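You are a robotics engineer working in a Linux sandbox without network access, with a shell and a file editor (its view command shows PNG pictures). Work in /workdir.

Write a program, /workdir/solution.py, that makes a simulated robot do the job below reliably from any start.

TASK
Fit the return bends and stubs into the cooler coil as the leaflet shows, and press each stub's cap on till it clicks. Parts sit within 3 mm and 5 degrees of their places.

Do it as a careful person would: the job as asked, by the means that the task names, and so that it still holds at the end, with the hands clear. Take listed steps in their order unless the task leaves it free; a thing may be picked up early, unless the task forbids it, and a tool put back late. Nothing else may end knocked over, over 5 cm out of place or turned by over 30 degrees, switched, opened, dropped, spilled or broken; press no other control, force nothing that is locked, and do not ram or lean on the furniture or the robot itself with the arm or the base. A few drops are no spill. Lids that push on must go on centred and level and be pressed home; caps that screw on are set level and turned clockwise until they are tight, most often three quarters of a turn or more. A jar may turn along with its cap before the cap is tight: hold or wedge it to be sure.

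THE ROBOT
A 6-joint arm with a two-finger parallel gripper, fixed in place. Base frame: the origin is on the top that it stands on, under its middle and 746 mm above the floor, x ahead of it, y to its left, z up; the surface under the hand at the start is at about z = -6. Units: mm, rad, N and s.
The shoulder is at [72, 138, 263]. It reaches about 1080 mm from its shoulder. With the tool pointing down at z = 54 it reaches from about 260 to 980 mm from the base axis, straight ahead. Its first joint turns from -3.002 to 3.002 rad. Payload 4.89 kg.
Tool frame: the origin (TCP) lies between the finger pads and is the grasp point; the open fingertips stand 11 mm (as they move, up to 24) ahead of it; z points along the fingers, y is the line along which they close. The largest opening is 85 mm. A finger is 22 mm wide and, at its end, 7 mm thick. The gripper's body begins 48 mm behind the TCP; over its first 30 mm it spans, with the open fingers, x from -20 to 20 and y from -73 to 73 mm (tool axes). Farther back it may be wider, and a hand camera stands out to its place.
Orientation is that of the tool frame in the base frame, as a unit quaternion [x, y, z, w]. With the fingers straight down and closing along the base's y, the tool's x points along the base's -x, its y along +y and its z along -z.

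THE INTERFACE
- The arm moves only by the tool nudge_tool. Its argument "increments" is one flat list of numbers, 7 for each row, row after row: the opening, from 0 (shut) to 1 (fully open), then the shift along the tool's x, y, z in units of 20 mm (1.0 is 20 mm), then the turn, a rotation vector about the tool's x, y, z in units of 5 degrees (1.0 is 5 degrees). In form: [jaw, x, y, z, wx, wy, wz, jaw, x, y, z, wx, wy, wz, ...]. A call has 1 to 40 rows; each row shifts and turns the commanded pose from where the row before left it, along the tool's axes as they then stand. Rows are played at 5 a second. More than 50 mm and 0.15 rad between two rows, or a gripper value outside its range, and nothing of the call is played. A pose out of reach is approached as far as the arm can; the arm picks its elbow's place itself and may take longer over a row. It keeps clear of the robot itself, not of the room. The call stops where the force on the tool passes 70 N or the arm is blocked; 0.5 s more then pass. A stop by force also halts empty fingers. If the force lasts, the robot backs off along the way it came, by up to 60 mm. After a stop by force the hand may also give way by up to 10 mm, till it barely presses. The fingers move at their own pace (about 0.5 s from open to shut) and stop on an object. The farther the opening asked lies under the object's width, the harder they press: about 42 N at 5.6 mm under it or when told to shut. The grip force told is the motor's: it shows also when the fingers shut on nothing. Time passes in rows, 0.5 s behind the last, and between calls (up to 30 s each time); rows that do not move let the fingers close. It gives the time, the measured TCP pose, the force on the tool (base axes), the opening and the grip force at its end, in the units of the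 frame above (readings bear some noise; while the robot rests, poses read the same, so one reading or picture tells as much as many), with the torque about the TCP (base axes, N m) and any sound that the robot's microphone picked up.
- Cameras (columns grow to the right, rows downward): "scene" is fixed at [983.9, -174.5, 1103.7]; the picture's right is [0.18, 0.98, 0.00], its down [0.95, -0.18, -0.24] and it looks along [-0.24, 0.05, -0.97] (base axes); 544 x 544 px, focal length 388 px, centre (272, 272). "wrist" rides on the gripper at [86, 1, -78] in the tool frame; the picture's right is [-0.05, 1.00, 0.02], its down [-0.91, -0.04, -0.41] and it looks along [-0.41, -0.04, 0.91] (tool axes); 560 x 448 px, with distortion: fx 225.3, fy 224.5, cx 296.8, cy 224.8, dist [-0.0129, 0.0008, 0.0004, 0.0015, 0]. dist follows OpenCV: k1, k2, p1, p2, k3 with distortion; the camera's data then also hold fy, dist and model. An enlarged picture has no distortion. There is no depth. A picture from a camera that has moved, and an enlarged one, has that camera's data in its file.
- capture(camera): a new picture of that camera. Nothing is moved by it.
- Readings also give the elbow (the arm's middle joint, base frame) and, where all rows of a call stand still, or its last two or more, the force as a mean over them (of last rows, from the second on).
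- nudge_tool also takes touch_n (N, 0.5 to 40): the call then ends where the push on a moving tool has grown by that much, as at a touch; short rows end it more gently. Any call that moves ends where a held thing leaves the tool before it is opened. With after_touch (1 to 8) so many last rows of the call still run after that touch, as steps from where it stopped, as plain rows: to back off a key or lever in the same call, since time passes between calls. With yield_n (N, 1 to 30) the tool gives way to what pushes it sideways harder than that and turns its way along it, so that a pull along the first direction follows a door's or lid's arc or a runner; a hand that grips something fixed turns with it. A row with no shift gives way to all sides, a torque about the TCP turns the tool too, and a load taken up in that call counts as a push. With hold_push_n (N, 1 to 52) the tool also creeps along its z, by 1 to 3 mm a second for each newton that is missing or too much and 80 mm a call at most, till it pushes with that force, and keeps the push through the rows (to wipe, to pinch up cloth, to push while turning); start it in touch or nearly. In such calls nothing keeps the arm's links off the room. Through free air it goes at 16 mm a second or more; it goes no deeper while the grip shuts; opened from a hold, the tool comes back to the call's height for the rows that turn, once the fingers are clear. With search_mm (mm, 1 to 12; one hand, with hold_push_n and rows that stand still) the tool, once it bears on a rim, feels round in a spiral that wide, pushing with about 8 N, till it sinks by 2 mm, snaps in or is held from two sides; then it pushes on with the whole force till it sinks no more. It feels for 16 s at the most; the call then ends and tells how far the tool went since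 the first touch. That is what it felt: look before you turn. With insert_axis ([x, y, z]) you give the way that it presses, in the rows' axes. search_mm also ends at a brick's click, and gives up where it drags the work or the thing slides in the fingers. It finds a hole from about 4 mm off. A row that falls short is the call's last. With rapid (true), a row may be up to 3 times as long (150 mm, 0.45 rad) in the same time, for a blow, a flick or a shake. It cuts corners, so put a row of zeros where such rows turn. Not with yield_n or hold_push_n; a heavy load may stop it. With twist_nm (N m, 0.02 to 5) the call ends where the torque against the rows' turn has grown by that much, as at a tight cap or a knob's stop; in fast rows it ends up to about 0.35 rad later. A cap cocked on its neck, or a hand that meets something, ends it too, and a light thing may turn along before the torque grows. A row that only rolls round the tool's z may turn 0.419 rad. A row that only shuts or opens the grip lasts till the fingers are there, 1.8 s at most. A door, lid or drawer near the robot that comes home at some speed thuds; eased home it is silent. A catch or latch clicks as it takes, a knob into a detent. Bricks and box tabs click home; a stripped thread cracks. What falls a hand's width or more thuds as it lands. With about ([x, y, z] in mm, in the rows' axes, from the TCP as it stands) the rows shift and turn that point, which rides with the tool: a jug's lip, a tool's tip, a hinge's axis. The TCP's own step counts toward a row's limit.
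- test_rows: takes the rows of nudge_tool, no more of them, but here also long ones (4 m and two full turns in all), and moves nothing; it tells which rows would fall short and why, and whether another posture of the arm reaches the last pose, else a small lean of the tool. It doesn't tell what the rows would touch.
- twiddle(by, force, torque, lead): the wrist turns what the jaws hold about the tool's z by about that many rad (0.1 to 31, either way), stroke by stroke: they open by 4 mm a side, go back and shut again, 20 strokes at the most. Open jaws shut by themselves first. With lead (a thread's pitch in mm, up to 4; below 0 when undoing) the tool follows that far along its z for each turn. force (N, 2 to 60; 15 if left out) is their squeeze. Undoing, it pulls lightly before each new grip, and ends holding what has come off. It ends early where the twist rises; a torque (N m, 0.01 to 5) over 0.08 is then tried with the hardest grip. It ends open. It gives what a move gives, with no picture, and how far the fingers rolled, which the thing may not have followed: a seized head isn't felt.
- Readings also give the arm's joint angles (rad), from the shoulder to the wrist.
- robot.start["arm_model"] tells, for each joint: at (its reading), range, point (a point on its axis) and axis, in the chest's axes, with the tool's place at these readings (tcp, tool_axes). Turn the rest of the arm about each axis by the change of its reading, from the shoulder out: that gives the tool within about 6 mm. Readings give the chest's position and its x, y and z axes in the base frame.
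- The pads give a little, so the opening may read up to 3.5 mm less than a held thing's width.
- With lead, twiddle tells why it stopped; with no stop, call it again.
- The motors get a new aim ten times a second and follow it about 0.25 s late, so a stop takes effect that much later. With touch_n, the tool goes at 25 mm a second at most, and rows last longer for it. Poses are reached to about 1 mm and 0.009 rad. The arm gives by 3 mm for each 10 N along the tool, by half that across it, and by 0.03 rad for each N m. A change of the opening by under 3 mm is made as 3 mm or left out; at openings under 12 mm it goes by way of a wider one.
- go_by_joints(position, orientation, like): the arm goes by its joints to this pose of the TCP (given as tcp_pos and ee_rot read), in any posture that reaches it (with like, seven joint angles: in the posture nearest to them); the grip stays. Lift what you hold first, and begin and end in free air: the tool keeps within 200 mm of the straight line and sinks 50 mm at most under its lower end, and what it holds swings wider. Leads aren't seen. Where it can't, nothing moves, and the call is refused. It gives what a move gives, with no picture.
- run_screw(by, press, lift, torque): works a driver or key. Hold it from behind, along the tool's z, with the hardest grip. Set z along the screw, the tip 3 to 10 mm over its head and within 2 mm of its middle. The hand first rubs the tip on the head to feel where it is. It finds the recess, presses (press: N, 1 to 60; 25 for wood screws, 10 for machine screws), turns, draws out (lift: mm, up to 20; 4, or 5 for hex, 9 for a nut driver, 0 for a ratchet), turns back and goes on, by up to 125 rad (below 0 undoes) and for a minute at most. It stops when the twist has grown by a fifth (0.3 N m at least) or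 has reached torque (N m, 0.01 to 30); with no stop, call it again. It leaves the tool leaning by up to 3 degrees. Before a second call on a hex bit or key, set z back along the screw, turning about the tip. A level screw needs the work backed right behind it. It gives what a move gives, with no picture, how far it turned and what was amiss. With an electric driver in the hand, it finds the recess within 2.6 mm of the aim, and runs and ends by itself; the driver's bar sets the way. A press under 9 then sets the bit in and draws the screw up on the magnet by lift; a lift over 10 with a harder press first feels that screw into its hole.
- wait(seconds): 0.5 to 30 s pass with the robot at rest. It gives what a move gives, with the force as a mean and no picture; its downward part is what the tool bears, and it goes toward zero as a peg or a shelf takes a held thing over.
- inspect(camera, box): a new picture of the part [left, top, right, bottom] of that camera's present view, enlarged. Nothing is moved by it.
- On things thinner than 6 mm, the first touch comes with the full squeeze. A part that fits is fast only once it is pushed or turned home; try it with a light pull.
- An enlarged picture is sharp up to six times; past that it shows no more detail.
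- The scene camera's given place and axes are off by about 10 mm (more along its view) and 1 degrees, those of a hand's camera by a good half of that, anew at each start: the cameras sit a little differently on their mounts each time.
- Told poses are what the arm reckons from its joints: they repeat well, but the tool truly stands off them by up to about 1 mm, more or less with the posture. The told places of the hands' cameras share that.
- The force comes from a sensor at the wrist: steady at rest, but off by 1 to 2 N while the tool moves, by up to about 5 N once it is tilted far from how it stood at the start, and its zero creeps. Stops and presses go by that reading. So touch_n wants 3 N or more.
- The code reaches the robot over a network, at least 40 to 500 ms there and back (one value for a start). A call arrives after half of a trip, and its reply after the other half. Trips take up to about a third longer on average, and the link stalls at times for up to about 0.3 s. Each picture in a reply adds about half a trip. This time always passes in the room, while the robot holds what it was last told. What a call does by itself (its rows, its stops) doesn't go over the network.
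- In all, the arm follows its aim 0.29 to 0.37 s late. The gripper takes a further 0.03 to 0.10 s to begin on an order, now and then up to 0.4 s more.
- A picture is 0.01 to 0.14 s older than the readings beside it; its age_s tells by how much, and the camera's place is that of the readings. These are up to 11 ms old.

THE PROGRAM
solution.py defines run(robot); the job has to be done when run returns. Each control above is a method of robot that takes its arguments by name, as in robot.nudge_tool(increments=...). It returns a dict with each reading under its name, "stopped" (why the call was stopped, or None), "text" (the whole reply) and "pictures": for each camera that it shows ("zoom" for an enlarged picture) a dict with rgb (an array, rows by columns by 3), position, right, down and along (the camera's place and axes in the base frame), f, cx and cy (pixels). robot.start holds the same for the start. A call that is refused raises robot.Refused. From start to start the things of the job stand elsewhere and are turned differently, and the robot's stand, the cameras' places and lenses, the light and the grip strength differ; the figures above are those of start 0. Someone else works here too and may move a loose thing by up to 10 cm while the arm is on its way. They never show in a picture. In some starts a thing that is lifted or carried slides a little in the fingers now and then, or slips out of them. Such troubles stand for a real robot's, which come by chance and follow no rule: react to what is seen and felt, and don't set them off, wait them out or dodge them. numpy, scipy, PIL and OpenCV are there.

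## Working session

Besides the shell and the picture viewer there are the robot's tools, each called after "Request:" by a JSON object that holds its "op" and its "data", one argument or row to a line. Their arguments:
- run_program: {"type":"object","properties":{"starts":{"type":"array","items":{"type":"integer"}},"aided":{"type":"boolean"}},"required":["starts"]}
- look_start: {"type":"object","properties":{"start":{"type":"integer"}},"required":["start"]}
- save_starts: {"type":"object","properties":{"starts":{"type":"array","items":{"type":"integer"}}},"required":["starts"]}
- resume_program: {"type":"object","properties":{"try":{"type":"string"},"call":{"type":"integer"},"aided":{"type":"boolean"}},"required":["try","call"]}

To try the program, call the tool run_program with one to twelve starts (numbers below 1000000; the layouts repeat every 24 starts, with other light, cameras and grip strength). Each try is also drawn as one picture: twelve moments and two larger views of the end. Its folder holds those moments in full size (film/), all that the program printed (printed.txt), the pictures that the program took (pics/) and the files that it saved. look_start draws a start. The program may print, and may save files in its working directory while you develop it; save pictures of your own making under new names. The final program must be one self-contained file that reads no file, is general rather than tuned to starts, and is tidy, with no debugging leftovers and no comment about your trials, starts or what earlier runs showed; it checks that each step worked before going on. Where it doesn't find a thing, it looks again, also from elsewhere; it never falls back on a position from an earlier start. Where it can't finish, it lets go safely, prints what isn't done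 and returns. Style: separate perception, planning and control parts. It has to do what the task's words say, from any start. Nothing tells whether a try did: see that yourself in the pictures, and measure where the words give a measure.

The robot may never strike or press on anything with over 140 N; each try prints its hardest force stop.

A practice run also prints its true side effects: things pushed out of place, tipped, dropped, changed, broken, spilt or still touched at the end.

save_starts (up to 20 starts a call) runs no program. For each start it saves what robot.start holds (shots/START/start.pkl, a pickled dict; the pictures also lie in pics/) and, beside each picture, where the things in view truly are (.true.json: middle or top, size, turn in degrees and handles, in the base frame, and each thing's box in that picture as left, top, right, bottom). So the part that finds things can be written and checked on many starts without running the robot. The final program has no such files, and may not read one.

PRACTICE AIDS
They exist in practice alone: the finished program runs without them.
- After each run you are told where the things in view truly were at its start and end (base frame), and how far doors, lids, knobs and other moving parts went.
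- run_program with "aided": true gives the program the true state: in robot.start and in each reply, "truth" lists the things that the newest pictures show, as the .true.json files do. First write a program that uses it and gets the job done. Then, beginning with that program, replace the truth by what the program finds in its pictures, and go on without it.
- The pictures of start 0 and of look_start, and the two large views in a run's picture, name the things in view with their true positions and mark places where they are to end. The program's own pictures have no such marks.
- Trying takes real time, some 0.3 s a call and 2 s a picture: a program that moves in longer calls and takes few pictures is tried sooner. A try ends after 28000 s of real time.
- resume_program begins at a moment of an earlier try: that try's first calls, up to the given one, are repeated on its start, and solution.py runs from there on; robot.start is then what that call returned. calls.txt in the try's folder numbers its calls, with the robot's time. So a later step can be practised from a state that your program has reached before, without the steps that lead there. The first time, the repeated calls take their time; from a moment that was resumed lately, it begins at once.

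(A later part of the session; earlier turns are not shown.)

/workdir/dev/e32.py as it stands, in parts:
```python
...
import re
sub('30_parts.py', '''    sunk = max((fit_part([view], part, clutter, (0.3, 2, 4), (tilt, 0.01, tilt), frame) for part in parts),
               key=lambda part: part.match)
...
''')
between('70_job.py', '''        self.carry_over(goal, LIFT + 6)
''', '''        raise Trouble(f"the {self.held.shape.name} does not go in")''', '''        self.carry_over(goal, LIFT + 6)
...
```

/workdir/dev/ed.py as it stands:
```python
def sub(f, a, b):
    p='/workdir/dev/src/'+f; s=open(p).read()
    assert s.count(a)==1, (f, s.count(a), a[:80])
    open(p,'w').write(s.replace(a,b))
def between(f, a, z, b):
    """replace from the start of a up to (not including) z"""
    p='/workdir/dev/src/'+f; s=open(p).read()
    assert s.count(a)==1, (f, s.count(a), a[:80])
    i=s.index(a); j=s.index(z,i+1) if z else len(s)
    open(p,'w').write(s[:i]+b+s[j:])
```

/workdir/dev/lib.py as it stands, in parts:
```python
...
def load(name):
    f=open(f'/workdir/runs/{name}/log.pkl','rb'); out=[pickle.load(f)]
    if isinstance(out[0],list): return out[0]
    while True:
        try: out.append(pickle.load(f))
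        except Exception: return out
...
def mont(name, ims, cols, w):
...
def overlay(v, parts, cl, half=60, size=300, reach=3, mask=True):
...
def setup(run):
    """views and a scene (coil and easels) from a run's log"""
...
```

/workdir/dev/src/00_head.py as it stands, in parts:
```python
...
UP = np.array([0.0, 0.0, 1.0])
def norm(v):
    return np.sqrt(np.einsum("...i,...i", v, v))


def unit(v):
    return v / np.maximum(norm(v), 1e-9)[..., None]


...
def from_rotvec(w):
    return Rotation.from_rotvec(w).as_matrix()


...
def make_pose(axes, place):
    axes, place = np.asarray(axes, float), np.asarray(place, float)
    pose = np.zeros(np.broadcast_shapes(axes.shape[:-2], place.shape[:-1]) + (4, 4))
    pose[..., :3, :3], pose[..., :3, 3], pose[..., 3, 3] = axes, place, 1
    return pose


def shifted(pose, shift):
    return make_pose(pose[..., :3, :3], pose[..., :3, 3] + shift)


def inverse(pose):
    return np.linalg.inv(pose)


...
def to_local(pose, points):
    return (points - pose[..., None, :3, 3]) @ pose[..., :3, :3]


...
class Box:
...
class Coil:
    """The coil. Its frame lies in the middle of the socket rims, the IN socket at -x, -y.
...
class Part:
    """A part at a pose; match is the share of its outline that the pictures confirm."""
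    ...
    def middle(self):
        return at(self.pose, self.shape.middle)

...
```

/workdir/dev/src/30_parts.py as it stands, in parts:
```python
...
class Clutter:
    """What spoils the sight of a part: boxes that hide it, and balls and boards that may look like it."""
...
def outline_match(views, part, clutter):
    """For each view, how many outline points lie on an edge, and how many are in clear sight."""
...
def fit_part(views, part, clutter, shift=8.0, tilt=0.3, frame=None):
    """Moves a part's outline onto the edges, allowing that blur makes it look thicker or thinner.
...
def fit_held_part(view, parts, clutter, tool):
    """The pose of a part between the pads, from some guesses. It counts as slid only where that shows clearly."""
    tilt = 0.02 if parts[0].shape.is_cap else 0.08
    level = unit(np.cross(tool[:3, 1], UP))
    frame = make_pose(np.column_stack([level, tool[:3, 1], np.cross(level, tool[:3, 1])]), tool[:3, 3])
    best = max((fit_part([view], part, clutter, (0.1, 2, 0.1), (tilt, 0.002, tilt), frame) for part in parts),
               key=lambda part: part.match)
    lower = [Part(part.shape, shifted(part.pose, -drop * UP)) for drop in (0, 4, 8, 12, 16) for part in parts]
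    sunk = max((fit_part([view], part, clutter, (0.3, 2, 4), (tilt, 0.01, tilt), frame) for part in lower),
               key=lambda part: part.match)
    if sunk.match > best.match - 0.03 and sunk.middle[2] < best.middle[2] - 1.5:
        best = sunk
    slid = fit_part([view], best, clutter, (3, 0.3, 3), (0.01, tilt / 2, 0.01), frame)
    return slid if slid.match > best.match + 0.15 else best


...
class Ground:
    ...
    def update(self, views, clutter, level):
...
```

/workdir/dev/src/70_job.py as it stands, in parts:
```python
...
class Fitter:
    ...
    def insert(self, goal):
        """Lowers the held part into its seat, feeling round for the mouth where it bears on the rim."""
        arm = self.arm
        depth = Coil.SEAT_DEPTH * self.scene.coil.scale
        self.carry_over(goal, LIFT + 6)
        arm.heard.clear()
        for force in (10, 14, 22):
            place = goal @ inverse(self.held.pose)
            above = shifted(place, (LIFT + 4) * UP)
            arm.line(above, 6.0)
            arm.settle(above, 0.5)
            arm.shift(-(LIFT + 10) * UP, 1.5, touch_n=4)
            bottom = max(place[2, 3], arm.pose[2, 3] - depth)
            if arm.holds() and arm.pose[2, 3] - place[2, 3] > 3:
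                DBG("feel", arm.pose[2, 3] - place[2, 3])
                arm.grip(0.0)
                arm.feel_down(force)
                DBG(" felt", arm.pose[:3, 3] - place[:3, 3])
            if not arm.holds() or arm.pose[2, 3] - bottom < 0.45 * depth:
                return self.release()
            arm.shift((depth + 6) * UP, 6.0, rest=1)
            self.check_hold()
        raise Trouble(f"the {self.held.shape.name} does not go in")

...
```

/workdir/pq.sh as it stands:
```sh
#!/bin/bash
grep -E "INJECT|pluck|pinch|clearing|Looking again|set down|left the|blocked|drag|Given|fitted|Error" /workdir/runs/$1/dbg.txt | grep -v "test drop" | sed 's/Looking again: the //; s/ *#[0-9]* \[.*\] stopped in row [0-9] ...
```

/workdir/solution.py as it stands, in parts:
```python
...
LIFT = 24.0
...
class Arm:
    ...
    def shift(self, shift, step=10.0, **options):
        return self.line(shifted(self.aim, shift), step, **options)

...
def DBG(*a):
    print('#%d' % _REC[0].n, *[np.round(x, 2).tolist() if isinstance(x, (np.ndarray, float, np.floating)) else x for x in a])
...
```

Request:
{"op": "run_program", "data": {
  "starts": [171,161,163,167,168,162],
  "aided": true
}}

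```text
start 171: the program ran to its end; ended at 1253 s after 768 calls; force stops 0; side effects: none; picture: runs/031_start171/film.png
truly, at the start (base frame, mm): long return bend middle [491.0, -100.0, 20.0], turned -67.0 degrees; short return bend middle [722.0, -674.0, 25.0], turned -155.0 degrees; short return bend middle [742.0, -793.0, 20.0], turned 176.0 degrees; short return bend middle [498.0, -791.0, 20.0], turned 4.0 degrees; long return bend middle [816.0, -67.0, 20.0], turned -113.0 degrees; short return bend middle [504.0, -728.0, 20.0], turned -132.0 degrees; short return bend middle [516.0, -396.0, 20.0], turned 107.0 degrees; short return bend middle [516.0, -583.0, 20.0], turned 86.0 degrees; long return bend middle [799.0, -400.0, 20.0], turned -104.0 degrees; short copper stub middle [805.0, 57.0, 22.0], turned -140.0 degrees; long copper stub middle [687.0, -29.0, 42.0], turned -137.0 degrees; red stub cap middle [527.0, -310.0, 1.0], turned -7.0 degrees; blue stub cap middle [458.0, -247.0, 1.0], turned 54.0 degrees; coil leaflet middle [313.0, -293.0, 131.0], turned 87.0 degrees
truly, at the end (base frame, mm): long return bend middle [620.0, -463.0, 99.0], turned -138.0 degrees; short return bend middle [599.0, -414.0, 99.0], turned 87.0 degrees; short return bend middle [667.0, -489.0, 99.0], turned 178.0 degrees; short return bend middle [603.0, -318.0, 99.0], turned 88.0 degrees; long return bend middle [721.0, -371.0, 99.0], turned -137.0 degrees; short return bend middle [742.0, -420.0, 99.0], turned -93.0 degrees; short return bend middle [676.0, -297.0, 99.0], turned 178.0 degrees; short return bend middle [674.0, -345.0, 99.0], turned 178.0 degrees; long return bend middle [670.0, -417.0, 99.0], turned -47.0 degrees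; short copper stub middle [739.0, -492.0, 102.0], turned -179.0 degrees; long copper stub middle [748.0, -300.0, 116.0], turned -152.0 degrees; red stub cap middle [739.0, -492.0, 127.0], turned -38.0 degrees; blue stub cap middle [748.0, -300.0, 155.0], turned 69.0 degrees

start 161: the program ran to its end; ended at 955 s after 667 calls; force stops 0; side effects: none; picture: runs/031_start161/film.png
truly, at the start (base frame, mm): long return bend middle [485.0, 312.0, 17.0], turned -30.0 degrees; short return bend middle [1046.0, -286.0, 17.0], turned -51.0 degrees; short return bend middle [911.0, -73.0, 17.0], turned 111.0 degrees; short return bend middle [760.0, -319.0, 17.0], turned 61.0 degrees; long return bend middle [710.0, 104.0, 17.0], turned 145.0 degrees; short return bend middle [895.0, -194.0, 22.0], turned -160.0 degrees; short return bend middle [637.0, -306.0, 17.0], turned -139.0 degrees; short return bend middle [767.0, -380.0, 17.0], turned -136.0 degrees; long return bend middle [406.0, -45.0, 17.0], turned -134.0 degrees; short copper stub middle [513.0, 80.0, 20.0], turned 70.0 degrees; long copper stub middle [397.0, 222.0, 38.0], turned 125.0 degrees; red stub cap middle [372.0, 44.0, -1.0], turned 0.0 degrees; blue stub cap middle [610.0, -203.0, -1.0], turned -77.0 degrees; coil leaflet middle [377.0, -299.0, 135.0], turned 139.0 degrees
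truly, at the end (base frame, mm): long return bend middle [660.0, 34.0, 95.0], turned -88.0 degrees; short return bend middle [615.0, -84.0, 95.0], turned -44.0 degrees; short return bend middle [710.0, 19.0, 95.0], turned 137.0 degrees; short return bend middle [611.0, 16.0, 95.0], turned -133.0 degrees; long return bend middle [663.0, -32.0, 95.0], turned -178.0 degrees; short return bend middle [546.0, -20.0, 95.0], turned 137.0 degrees; short return bend middle [714.0, -81.0, 95.0], turned -133.0 degrees; short return bend middle [577.0, 48.0, 95.0], turned -134.0 degrees; long return bend middle [664.0, -99.0, 95.0], turned 92.0 degrees; short copper stub middle [762.0, -29.0, 97.0], turned 89.0 degrees; long copper stub middle [625.0, 99.0, 111.0], turned 109.0 degrees; red stub cap middle [762.0, -29.0, 122.0], turned -60.0 degrees; blue stub cap middle [625.0, 99.0, 150.0], turned -92.0 degrees

start 163: the program ran to its end; ended at 1441 s after 938 calls; force stops 0; side effects: coil bend7 on the floor; picture: runs/031_start163/film.png
truly, at the start (base frame, mm): long return bend middle [339.0, 271.0, 23.0], turned 161.0 degrees; short return bend middle [817.0, -89.0, 23.0], turned 26.0 degrees; short return bend middle [660.0, -311.0, 23.0], turned -148.0 degrees; short return bend middle [921.0, -111.0, 23.0], turned -64.0 degrees; long return bend middle [465.0, -90.0, 23.0], turned 114.0 degrees; short return bend middle [726.0, -408.0, 23.0], turned -101.0 degrees; short return bend middle [498.0, -191.0, 23.0], turned -118.0 degrees; short return bend middle [723.0, 57.0, 23.0], turned -23.0 degrees; long return bend middle [654.0, 139.0, 23.0], turned -31.0 degrees; short copper stub middle [387.0, 102.0, 30.0], turned -150.0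 degrees; long copper stub middle [454.0, 218.0, 44.0], turned -12.0 degrees; red stub cap middle [310.0, -1.0, 4.0], turned 41.0 degrees; blue stub cap middle [414.0, -17.0, 4.0], turned 145.0 degrees; bend rack middle [464.0, 158.0, 5.0], turned 126.0 degrees
truly, at the end (base frame, mm): long return bend middle [665.0, 9.0, 100.0], turned 92.0 degrees; short return bend middle [619.0, -109.0, 100.0], turned -43.0 degrees; short return bend middle [582.0, 22.0, 100.0], turned -133.0 degrees; short return bend middle [551.0, -45.0, 100.0], turned -43.0 degrees; long return bend middle [670.0, -124.0, 100.0], turned 92.0 degrees; short return bend middle [715.0, -6.0, 100.0], turned -43.0 degrees; short return bend middle [616.0, -10.0, 100.0], turned -133.0 degrees; long return bend middle [668.0, -57.0, 100.0], turned 2.0 degrees; short copper stub middle [767.0, -54.0, 103.0], turned -145.0 degrees; long copper stub middle [630.0, 73.0, 117.0], turned -27.0 degrees; red stub cap middle [767.0, -54.0, 127.0], turned 41.0 degrees; blue stub cap middle [630.0, 73.0, 155.0], turned 159.0 degrees

start 167: the program ran to its end; ended at 1032 s after 678 calls; force stops 0; side effects: none; picture: runs/031_start167/film.png
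truly, at the start (base frame, mm): long return bend middle [379.0, 877.0, 17.0], turned -167.0 degrees; short return bend middle [259.0, 203.0, 17.0], turned 5.0 degrees; short return bend middle [211.0, 305.0, 17.0], turned -168.0 degrees; short return bend middle [532.0, 145.0, 17.0], turned -84.0 degrees; long return bend middle [482.0, 776.0, 17.0], turned 103.0 degrees; short return bend middle [238.0, 130.0, 17.0], turned 70.0 degrees; short return bend middle [441.0, 14.0, 17.0], turned 48.0 degrees; short return bend middle [511.0, 356.0, 17.0], turned 80.0 degrees; long return bend middle [211.0, 506.0, 17.0], turned 143.0 degrees; short copper stub middle [199.0, 616.0, 19.0], turned -96.0 degrees; long copper stub middle [354.0, 776.0, 38.0], turned -176.0 degrees; red stub cap middle [205.0, 386.0, -2.0], turned 23.0 degrees; blue stub cap middle [148.0, 781.0, -2.0], turned 60.0 degrees; bend rack middle [417.0, 158.0, -1.0], turned 95.0 degrees; coil leaflet middle [23.0, 447.0, 122.0], turned 97.0 degrees; bend rack middle [353.0, 702.0, -1.0], turned 108.0 degrees
truly, at the end (base frame, mm): long return bend middle [332.0, 367.0, 94.0], turned -130.0 degrees; short return bend middle [304.0, 411.0, 94.0], turned 95.0 degrees; short return bend middle [369.0, 487.0, 94.0], turned -176.0 degrees; short return bend middle [365.0, 534.0, 94.0], turned 5.0 degrees; long return bend middle [375.0, 417.0, 94.0], turned -40.0 degrees; short return bend middle [445.0, 423.0, 94.0], turned -86.0 degrees; short return bend middle [297.0, 505.0, 94.0], turned 95.0 degrees; short return bend middle [381.0, 347.0, 94.0], turned 5.0 degrees; long return bend middle [417.0, 468.0, 94.0], turned 50.0 degrees; short copper stub middle [451.0, 353.0, 97.0], turned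 -135.0 degrees; long copper stub middle [435.0, 540.0, 111.0], turned 179.0 degrees; red stub cap middle [451.0, 353.0, 121.0], turned 7.0 degrees; blue stub cap middle [435.0, 540.0, 149.0], turned 31.0 degrees

start 168: the program ran to its end; ended at 992 s after 692 calls; force stops 0; side effects: none; picture: runs/031_start168/film.png
truly, at the start (base frame, mm): long return bend middle [769.0, 356.0, 22.0], turned 146.0 degrees; short return bend middle [299.0, -38.0, 22.0], turned -105.0 degrees; short return bend middle [489.0, 82.0, 22.0], turned -120.0 degrees; short return bend middle [396.0, -382.0, 22.0], turned -4.0 degrees; long return bend middle [353.0, -49.0, 22.0], turned -95.0 degrees; short return bend middle [899.0, 357.0, 22.0], turned 95.0 degrees; short return bend middle [510.0, -322.0, 22.0], turned 49.0 degrees; short return bend middle [633.0, -207.0, 22.0], turned 20.0 degrees; long return bend middle [835.0, -25.0, 22.0], turned -122.0 degrees; short copper stub middle [965.0, 69.0, 24.0], turned -166.0 degrees; long copper stub middle [915.0, 216.0, 45.0], turned -154.0 degrees; red stub cap middle [678.0, 291.0, 2.0], turned 164.0 degrees; blue stub cap middle [587.0, 150.0, 2.0], turned 162.0 degrees; coil leaflet middle [431.0, 279.0, 130.0], turned 46.0 degrees; bend rack middle [854.0, 166.0, 3.0], turned 58.0 degrees
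truly, at the end (base frame, mm): long return bend middle [556.0, -23.0, 107.0], turned 175.0 degrees; short return bend middle [579.0, 29.0, 107.0], turned 40.0 degrees; short return bend middle [570.0, -78.0, 107.0], turned 131.0 degrees; short return bend middle [657.0, 96.0, 107.0], turned 40.0 degrees; long return bend middle [629.0, -29.0, 107.0], turned -95.0 degrees; short return bend middle [687.0, 21.0, 107.0], turned -50.0 degrees; short return bend middle [726.0, 54.0, 107.0], turned 130.0 degrees; short return bend middle [678.0, -88.0, 107.0], turned 40.0 degrees; long return bend middle [700.0, -35.0, 107.0], turned 175.0 degrees; short copper stub middle [619.0, -137.0, 109.0], turned -173.0 degrees; long copper stub middle [776.0, -5.0, 125.0], turned -168.0 degrees; red stub cap middle [619.0, -137.0, 136.0], turned 118.0 degrees; blue stub cap middle [776.0, -5.0, 167.0], turned 176.0 degrees

start 162: the program ran to its end; ended at 1163 s after 761 calls; force stops 0; side effects: none; picture: runs/031_start162/film.png
truly, at the start (base frame, mm): long return bend middle [462.0, -147.0, 21.0], turned 92.0 degrees; short return bend middle [701.0, -729.0, 26.0], turned 135.0 degrees; short return bend middle [405.0, -620.0, 21.0], turned 173.0 degrees; short return bend middle [546.0, -671.0, 24.0], turned 27.0 degrees; long return bend middle [807.0, 53.0, 21.0], turned -79.0 degrees; short return bend middle [504.0, -457.0, 21.0], turned -145.0 degrees; short return bend middle [552.0, -759.0, 24.0], turned -125.0 degrees; short return bend middle [433.0, -429.0, 21.0], turned 85.0 degrees; long return bend middle [577.0, 77.0, 21.0], turned 169.0 degrees; short copper stub middle [638.0, -19.0, 29.0], turned -145.0 degrees;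 long copper stub middle [672.0, -1.0, 44.0], turned 178.0 degrees; red stub cap middle [487.0, -251.0, 1.0], turned -95.0 degrees; blue stub cap middle [513.0, 54.0, 1.0], turned 134.0 degrees; coil leaflet middle [261.0, -379.0, 126.0], turned 83.0 degrees
truly, at the end (base frame, mm): long return bend middle [596.0, -427.0, 107.0], turned 44.0 degrees; short return bend middle [651.0, -299.0, 107.0], turned 179.0 degrees; short return bend middle [574.0, -271.0, 107.0], turned 88.0 degrees; short return bend middle [647.0, -453.0, 107.0], turned 179.0 degrees; long return bend middle [649.0, -376.0, 107.0], turned -46.0 degrees; short return bend middle [652.0, -247.0, 107.0], turned 179.0 degrees; short return bend middle [572.0, -375.0, 107.0], turned -91.0 degrees; short return bend middle [726.0, -378.0, 107.0], turned 88.0 degrees; long return bend middle [702.0, -326.0, 107.0], turned -136.0 degrees; short copper stub middle [725.0, -455.0, 109.0], turned -179.0 degrees; long copper stub middle [729.0, -249.0, 125.0], turned 163.0 degrees; red stub cap middle [725.0, -455.0, 136.0], turned -104.0 degrees; blue stub cap middle [729.0, -249.0, 167.0], turned 119.0 degrees
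```

```bash
cd /workdir; for s in 171 163 162; do echo "== $s"; grep -E "INJECT|confirm|feel|felt|Looking|left the|Given|fitted|Error" runs/031_start$s/dbg.txt | sed 's/Looking again: the //; s/ *#\([0-9]*\) \[.*\] stopped in row \([0-9]*\): the held thing/#\1 r\2/; s/\(\.[0-9]\)[0-9]*/\1/g; s/array//g; s/  */ /g; s/; the commanded.*//; s/INJECT/I/; s/confirm/c/' | cut -c1-60 | tr '\n' '|'; echo; done
```

```text
== 171
#567 I short stub 11.6 False|#571 c: unseen|#578 feel 9.7|#580 felt [-1.5, -0.8, 6.6]|#582 c: unseen|#589 feel 17.5|#591 felt [-0.5, -0.8, 6.3]|#621 I long stub 11.0 False|#624 c 0.7 23 [0.0, -0.1, 11.7]|#706 c 0.6 17 [0.0, -0.0, 0.0]|All parts are fitted.|
== 163
#137 I long bend 9.8 False|#140 c 0.8 49 [0.0, -0.1, 7.2]|#178 I long bend 8.2 False|#181 c 0.8 52 [0.0, -0.1, 7.7]|#209 I long bend 5.5 False|#214 feel 3.5|#216 felt [0.1, 1.7, 3.8]|#241 c 0.8 58 [-1.1, 0.3, 2.1]|#251 feel 8.5|#253 felt [0.2, 0.0, -2.8]|#280 c 0.9 72 [0.0, 6.0, -1.6]|#280 I short bend 4.5 False|#281 r7 left the tool [679.4, 81.9, 158.5]|arm stopped on its way (stopped in row 7: the held thing lef|red cap is not where it was.|#450 I short bend 9.6 False|#453 c 0.8 33 [-3.0, -1.0, 10.2]|#776 I long stub 7.8 False|#779 c 0.7 27 [0.0, 0.0, 7.4]|#812 c: unseen|#812 I short stub 5.7 False|#816 c: unseen|#819 feel 3.8|#821 felt [-0.5, 0.9, 2.4]|#897 c 0.6 16 [-0.0, 0.2, -0.0]|Not fitted: short bend|
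== 162
#132 I long bend 5.4 True|#141 feel 5.5|#143 felt [-2.0, 0.4, 6.1]|#145 c 0.8 51 [0.0, 1.3, 4.4]|#152 feel 9.5|#154 felt [-1.9, 0.9, 1.8]|#218 I long bend 9.5 False|#221 c 0.8 53 [-0.7, -0.7, 8.9]|#335 I short bend 5.7 False|#338 c 0.8 54 [1.4, 1.0, 6.0]|#345 feel 8.6|#347 felt [-0.0, 0.7, -0.8]|#400 feel 8.0|#402 felt [0.3, 1.7, -1.4]|#448 c 0.8 44 [-0.9, 0.1, 6.7]|#483 I short bend 9.7 False|#486 c 0.8 45 [-0.1, 0.4, 9.2]|#523 I long stub 4.4 False|#526 c 0.8 31 [0.0, -0.2, 3.8]|#561 I short stub 8.2 False|#565 c 0.7 16 [0.0, 0.3, 7.7]|#568 feel 8.0|#570 felt [0.0, -2.1, -3.9]|#591 c 0.0 42 [0.0, -0.0, -0.0]|red cap is not where it was.|All parts are fitted.|
```

```bash
cd /workdir/dev; cat > t40.py <<'EOF'
from lib import *
def holds(run):
    f=open(f'/workdir/runs/{run}/holds.pkl','rb'); out=[]
    while True:
        try: out.append(pickle.load(f))
        except EOFError: return out
if __name__=='__main__':
    for run in sorted(os.path.basename(p) for p in glob.glob('/workdir/runs/%s_*'%sys.argv[1])):
        H=holds(run); s=''; k=0
        for a,h in zip(H,H[1:]):
            if h['true'] is None or a['true'] is not None: continue
            g=(inverse(h['tool'])@h['guesses'][0]-inverse(a['tool'])@a['out'])[2,3]; o=(inverse(h['tool'])@h['out']-inverse(a['tool'])@a['out'])[2,3]; k+=1
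            if abs(o)>1.2: s+=' #%d %s g%.0f o%.1f m%.2f;'%(h['n'],h['name'],g,o,h['match'])
        print(run,k,s)
EOF
python t40.py 031
```

```text
031_start161 12  #289 short bend g-8 o-2.7 m0.87;
031_start162 13  #448 short bend g-0 o6.7 m0.85;
031_start163 11  #140 long bend g-10 o-2.6 m0.87; #212 long bend g-6 o-3.8 m0.88; #339 short bend g0 o1.8 m0.87;
031_start167 12  #273 short bend g0 o10.5 m0.86; #350 short bend g-6 o-1.7 m0.88; #463 short bend g0 o1.5 m0.79;
031_start168 14  #270 short bend g-0 o4.6 m0.89; #309 short bend g0 o3.1 m0.87;
031_start171 14 
```

```bash
cd /workdir/dev; grep -n "def fall_risk" -A16 src/*.py | cut -d- -f3-; grep -n "def _low_way" -A52 src/40_arm.py | cut -d- -f2-; cat > t41.py <<'EOF'
from lib import *
for run,ns in (('031_start162',(445,448)),('031_start167',(270,273)),('031_start168',(267,270))):
    log=load(run)
    for n in ns:
        tcp=np.array(log[n-1][2]['tcp_pos']); print(run,n,log[n][0],[(t['name'],(np.array(t['centre'])-tcp).round(0)) for t in log[n][2].get('truth',[]) if norm(np.array(t['centre'])-tcp)<42])
log=load('031_start163')
o=log[279][2]; P=make_pose(Rotation.from_quat(o['ee_rot']).as_matrix(),o['tcp_pos'])
txt=open('/workdir/runs/031_start163/dbg.txt').read(); coil=Coil(*ast.literal_eval(re.findall(r'calibrated (\[.*?\])',txt)[-1]))
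for i,r in enumerate(np.reshape(log[281][1]['increments'],(-1,7))):
    P=P@make_pose(from_rotvec(r[4:]*np.radians(5)),r[1:4]*20); print(i+1,to_local(coil.pose,P[None,:3,3])[0].astype(int),end=' ')
EOF
python t41.py
```

```text
src/40_arm.py:344:def fall_risk(scene, places):
    """How bad a fall from these places would be: the bench ends close before the coil; coil and racks are cramped."""
    local = to_local(scene.coil.pose, places)
    scatter = 30 + 0.6 * (places[:, 2] - scene.coil.bench)
    over_coil = ramp(box_distance(local[:, :2], (127, 105)), 45, 0)
    over_rack = ramp(cKDTree(scene.ground.cells[scene.ground.rack, :2]).query(places[:, :2])[0], 45, 10)
    return 0.06 + np.exp(-(local[:, 1] + 150) / scatter) + (0.12 + 0.04 * len(scene.seated)) * over_coil + 0.08 * over_rack


def tool_axes(direction, yaw):
    """Tool axes with the fingers along a direction, leant there from straight down at a yaw."""
    direction, yaw = np.broadcast_arrays(direction, np.asarray(yaw)[..., None])
    lean = unit(np.cross(-UP, direction)) * angle_between(-UP, direction)[..., None]
    return from_rotvec(lean.reshape(-1, 3)).reshape(lean.shape + (3,)) @ turn(2, yaw[..., 0]) @ TOOL_DOWN


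def cone(leans, count):
316:    def _low_way(self, risk):
        """The way that hugs what lies under it and has the least sum of risk."""
        a, b = self.ends
        ends = np.array([a[0][:2], b[0][:2]])
        spots = ends.mean(0) + level_grid(*[np.arange(-600, 601, 36)] * 2, 0).reshape(-1, 3)[:, :2]
        spots = np.vstack([ends, spots[norm(spots[:, None] - ends).sum(1) < norm(ends[0] - ends[1]) + 480]])
        heights = np.concatenate([[a[0][2], b[0][2]], self._lowest(spots[2:])])
        places = np.column_stack([spots, heights])[np.isfinite(heights)]
        i, j = cKDTree(places[:, :2]).query_pairs(55, output_type="ndarray").T
        risks = risk(places)
        graph = csr_matrix(((risks[i] + risks[j]) * norm(places[i] - places[j]), (i, j)), (len(places),) * 2)
        onward = dijkstra(graph, False, 1, return_predecessors=True)[1]
        if onward[0] < 0 or norm(ends[0] - ends[1]) < 60:
            return None
        chain = [0]
        while chain[-1] != 1:
            chain.append(onward[chain[-1]])
        spots = np.vstack([np.linspace(places[u, :2], places[v, :2], 4)[1:] for u, v in zip(chain, chain[1:])])
        spots = np.vstack([ends[0], ndimage.gaussian_filter1d(spots, 1.5, 0, mode="nearest"), ends[1]])
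        heights = self._lowest(spots)
        heights[[0, -1]] = a[0][2], b[0][2]
        if not np.isfinite(heights).all():
            return None
        heights = ndimage.minimum_filter1d(ndimage.maximum_filter1d(heights, 9), 7)
        path = self._joints([a, *zip(np.column_stack([spots, heights]), *self._attitudes(spots)), b])
        return path if self._clear(path, 5).all() else None


def fall_risk(scene, places):
    """How bad a fall from these places would be: the bench ends close before the coil; coil and racks are cramped."""
    local = to_local(scene.coil.pose, places)
    scatter = 30 + 0.6 * (places[:, 2] - scene.coil.bench)
    over_coil = ramp(box_distance(local[:, :2], (127, 105)), 45, 0)
    over_rack = ramp(cKDTree(scene.ground.cells[scene.ground.rack, :2]).query(places[:, :2])[0], 45, 10)
    return 0.06 + np.exp(-(local[:, 1] + 150) / scatter) + (0.12 + 0.04 * len(scene.seated)) * over_coil + 0.08 * over_rack


def tool_axes(direction, yaw):
    """Tool axes with the fingers along a direction, leant there from straight down at a yaw."""
    direction, yaw = np.broadcast_arrays(direction, np.asarray(yaw)[..., None])
    lean = unit(np.cross(-UP, direction)) * angle_between(-UP, direction)[..., None]
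    return from_rotvec(lean.reshape(-1, 3)).reshape(lean.shape + (3,)) @ turn(2, yaw[..., 0]) @ TOOL_DOWN


def cone(leans, count):
    """Directions that lean from straight down by the given angles, all round."""
    return np.vstack([circle(np.sin(lean), count if np.sin(lean) > 1e-6 else 1) - np.cos(lean) * UP for lean in leans])


def plan_viewpoint(room, camera, joints, opening, target, radius, eyes, costs, spin=None):
    """Tool poses, the best first, from which the hand camera sees a ball about a target from one of some eyes.

    camera is the camera's place in the tool frame. The ball is kept in the part of the
031_start162 445 inspect [('short return bend', array([ -3.,   0., -29.]))]
031_start162 448 inspect [('short return bend', array([ -1.,   2., -28.]))]
031_start167 270 inspect [('short return bend', array([ -2.,  -3., -40.]))]
031_start167 273 inspect [('short return bend', array([ -4.,   1., -41.]))]
031_start168 267 inspect [('short return bend', array([  0.,   0., -29.]))]
031_start168 270 inspect [('short return bend', array([ -0.,  -0., -34.]))]
1 [   1 -130   25] 2 [   1 -130   49] 3 [   1 -130   61] 4 [  18 -129   61] 5 [  36 -127   61] 6 [  57 -117   66] 7 [  69 -103   79] 8 [ 73 -91  90] 9 [ 77 -68  96] 10 [ 78 -52  96] 11 [ 78 -35  81] 12 [ 76 -12  81] 13 [70  5 81] 14 [59 27 81] 15 [55 48 83] 16 [54 63 80] 
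```

```bash
cd /workdir/dev; cat > t42.py <<'EOF'
from t40 import *
def mk(d):
    b=Box.__new__(Box); b.__dict__.update(d); return b
def cases(run):
    log,V,sc=setup(run)
    for h in holds(run):
        sh=[s for s in sc.kit.shapes if s.name==h['name']][0]
        v=V[h['n']]; mid=Part(sh,h['out']).middle
        tr=[t for t in (v.truth or []) if norm(np.array(t['centre'])-mid)<18 and h['name'].split()[0] in t['name'] and t['name'].endswith(h['name'].split()[1])]
        yield h,v,[Part(sh,p) for p in h['guesses']],Clutter([mk(b) for b in h['boxes']],[h['balls']],[mk(b) for b in h['boards']]),(np.array(tr[0]['centre']) if tr else None)
if __name__=='__main__':
    ims=[]
    for run,n in (('031_start162',448),('031_start167',273)):
        for h,v,G,cl,tr in cases(run):
            if h['n']==n:
                o=Part(G[0].shape,h['out']); print(len(G),G[0].middle,o.middle,tr,outline_match([v],G[0],cl).T,outline_match([v],o,cl).T)
                ims+=overlay(v,[G[0]],cl,50,320,2,False)+overlay(v,[o],cl,50,320,2,False)
    mont('t42',ims,4,320)
EOF
python t42.py
```

```text
1 [ 574.53 -271.54  137.12] [ 574.74 -271.58  130.34] [ 573. -271.  138.] [[42 44]] [[35 35]]
5 [380.26 345.27 123.81] [380.19 345.12 113.15] [380. 346. 124.] [[36 37]] [[38 38]]
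```

View /workdir/v/t42.png

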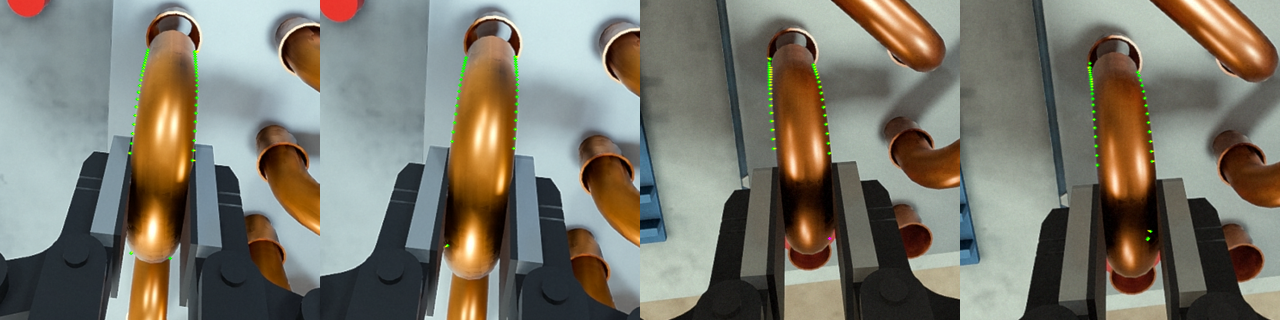

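```bash
cd /workdir/dev; cat > t43.py <<'EOF'
from t42 import *
rows=[]
for run in sorted(os.path.basename(p) for p in glob.glob('/workdir/runs/031_*')):
    for h,view,parts,clutter,tr in cases(run):
        if tr is None: continue
        tool=h['tool']; tilt = 0.02 if parts[0].shape.is_cap else 0.08
        level = unit(np.cross(tool[:3, 1], UP))
        frame = make_pose(np.column_stack([level, tool[:3, 1], np.cross(level, tool[:3, 1])]), tool[:3, 3])
        best = max((fit_part([view], part, clutter, (0.1, 2, 0.1), (tilt, 0.002, tilt), frame) for part in parts), key=lambda part: part.match)
        fits=[fit_part([view], Part(part.shape, shifted(part.pose, -drop * UP)), clutter, (0.3, 2, 4), (tilt, 0.01, tilt), frame) for drop in (0,4,8,12,16) for part in parts]
        rows.append((run[-3:],h['n'],h['name'],best.middle[2]-tr[2],best.match,[(best.middle[2]-f.middle[2],f.match) for f in fits]))
pickle.dump(rows,open('t43.pkl','wb'))
for pen in (0,0.003,0.005,0.008,0.012):
  for slack in (0.03,0.0):
    E=[]
    for r in rows:
        d,m=max(r[5],key=lambda f:f[1]-pen*abs(f[0]))
        d=d if m-pen*d>r[4]-slack and d>1.5 else 0
        E.append(r[3]-d)
    E=np.array(E); print(pen,slack,len(E),'false',E[E<-2.5].round(0),'missed',E[E>3].round(0))
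EOF
OMP_NUM_THREADS=1 python t43.py
```

```text
0 0.03 145 false [ -8. -11.  -3.  -4.] missed [4.]
0 0.0 145 false [-11.  -3.] missed [4.]
0.003 0.03 145 false [-3. -4.] missed [4. 3.]
0.003 0.0 145 false [-3.] missed [4. 3.]
0.005 0.03 145 false [-3. -4.] missed [4. 5. 3.]
0.005 0.0 145 false [] missed [8. 5. 3.]
0.008 0.03 145 false [-3.] missed [8. 4. 5. 3.]
0.008 0.0 145 false [] missed [8. 8. 5. 3.]
0.012 0.03 145 false [-3.] missed [8. 8. 5. 3. 8.]
0.012 0.0 145 false [] missed [8. 8. 5. 3. 8.]
```

```bash
cd /workdir/dev; cat > e33.py <<'EOF'
from ed import *
between('30_parts.py', '''    lower = [Part(part.shape, shifted(part.pose, -drop * UP))''', '''        best = sunk
''', '''
    def merit(part):
        return part.match - 0.003 * abs(part.middle[2] - best.middle[2])

    lower = [Part(part.shape, shifted(part.pose, -drop * UP)) for drop in (0, 4, 8, 12, 16) for part in parts]
    sunk = max((fit_part([view], part, clutter, (0.3, 2, 4), (tilt, 0.01, tilt), frame) for part in lower), key=merit)
    if merit(sunk) > best.match - 0.015 and sunk.middle[2] < best.middle[2] - 1.5:
''')
sub('70_job.py', 'arm.shift(-(LIFT + 10) * UP, 1.5, touch_n=4)', 'arm.shift(-(LIFT + 16) * UP, 1.5, touch_n=4)')
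EOF
python3 e33.py; cd ..; cat > final.sh <<'EOF'
#!/bin/sh
cd /workdir && cat dev/src/*.py | grep -v 'DBG(' > solution.py && python3 -c "import solution" && wc -l solution.py && python3 dev/unused.py
EOF
./final.sh; for s in 161 167 168; do grep -E "INJECT|feel|felt|Looking|left the|Given|Error" runs/031_start$s/dbg.txt | sed 's/Looking again: the //; s/\(\.[0-9]\)[0-9]*/\1/g; s/  */ /g; s/INJECT/I/' | cut -c1-50 | tr '\n' '|'; echo; done; grep -h "^cpu" runs/031_*/dbg.txt
```

```text
2692 solution.py
attrs never read set()
longest line 136
#171 I long bend 5.5 False|#286 I short bend 8.2 False|#338 feel 8.8|#340 felt [-0.2, 0.2, 0.4]|#408 I short bend 9.8 True|#418 feel 9.9|#420 felt [0.6, 1.8, 10.6]|#429 feel 11.9|#431 felt [1.7, 1.0, 5.1]|#456 I short bend 5.1 True|#466 feel 13.4|#468 felt [0.2, -0.5, 5.3]|#496 I short stub 8.4 False|#501 feel 7.5|#503 felt [-4.0, 1.5, 5.0]|#541 I long stub 3.5 False|#619 I red cap 4.4 False|#630 feel 12.0|#632 felt [2.8, 0.0, 1.9]|
#136 I long bend 4.9 False| #206 [] stopped in row 4: the held thing left the|long bend slipped out of the fingers.|#233 I long bend 8.0 False|#307 I short bend 7.5 True|#317 feel 16.4|#319 felt [1.0, -1.7, 7.6]|#346 I short bend 6.2 False|#382 I short bend 9.2 True|#392 feel 9.2|#394 felt [0.3, -1.3, 9.6]|#499 I long stub 9.3 False|#506 feel 11.0|#508 felt [1.1, -1.2, -0.9]|#538 I short stub 8.1 False|#548 feel 7.4|#550 felt [-3.4, -0.1, 5.3]|#556 feel 22.1|#558 felt [-2.2, -2.3, 9.8]|
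fingers met something beside the short bend.|#306 I short bend 3.9 True|#343 I short bend 5.9 False| #344 [] stopped in row 32: the held thing left th|arm stopped on its way (stopped in row 32: the hel|#506 feel 6.0|#508 felt [1.9, -3.2, -1.8]|#571 I long stub 10.9 False|#650 I red cap 3.3 False|
cpu 73 calls 667 MB 302
cpu 139 calls 761 MB 307
cpu 206 calls 938 MB 305
cpu 79 calls 678 MB 308
cpu 88 calls 692 MB 313
cpu 112 calls 768 MB 313
```

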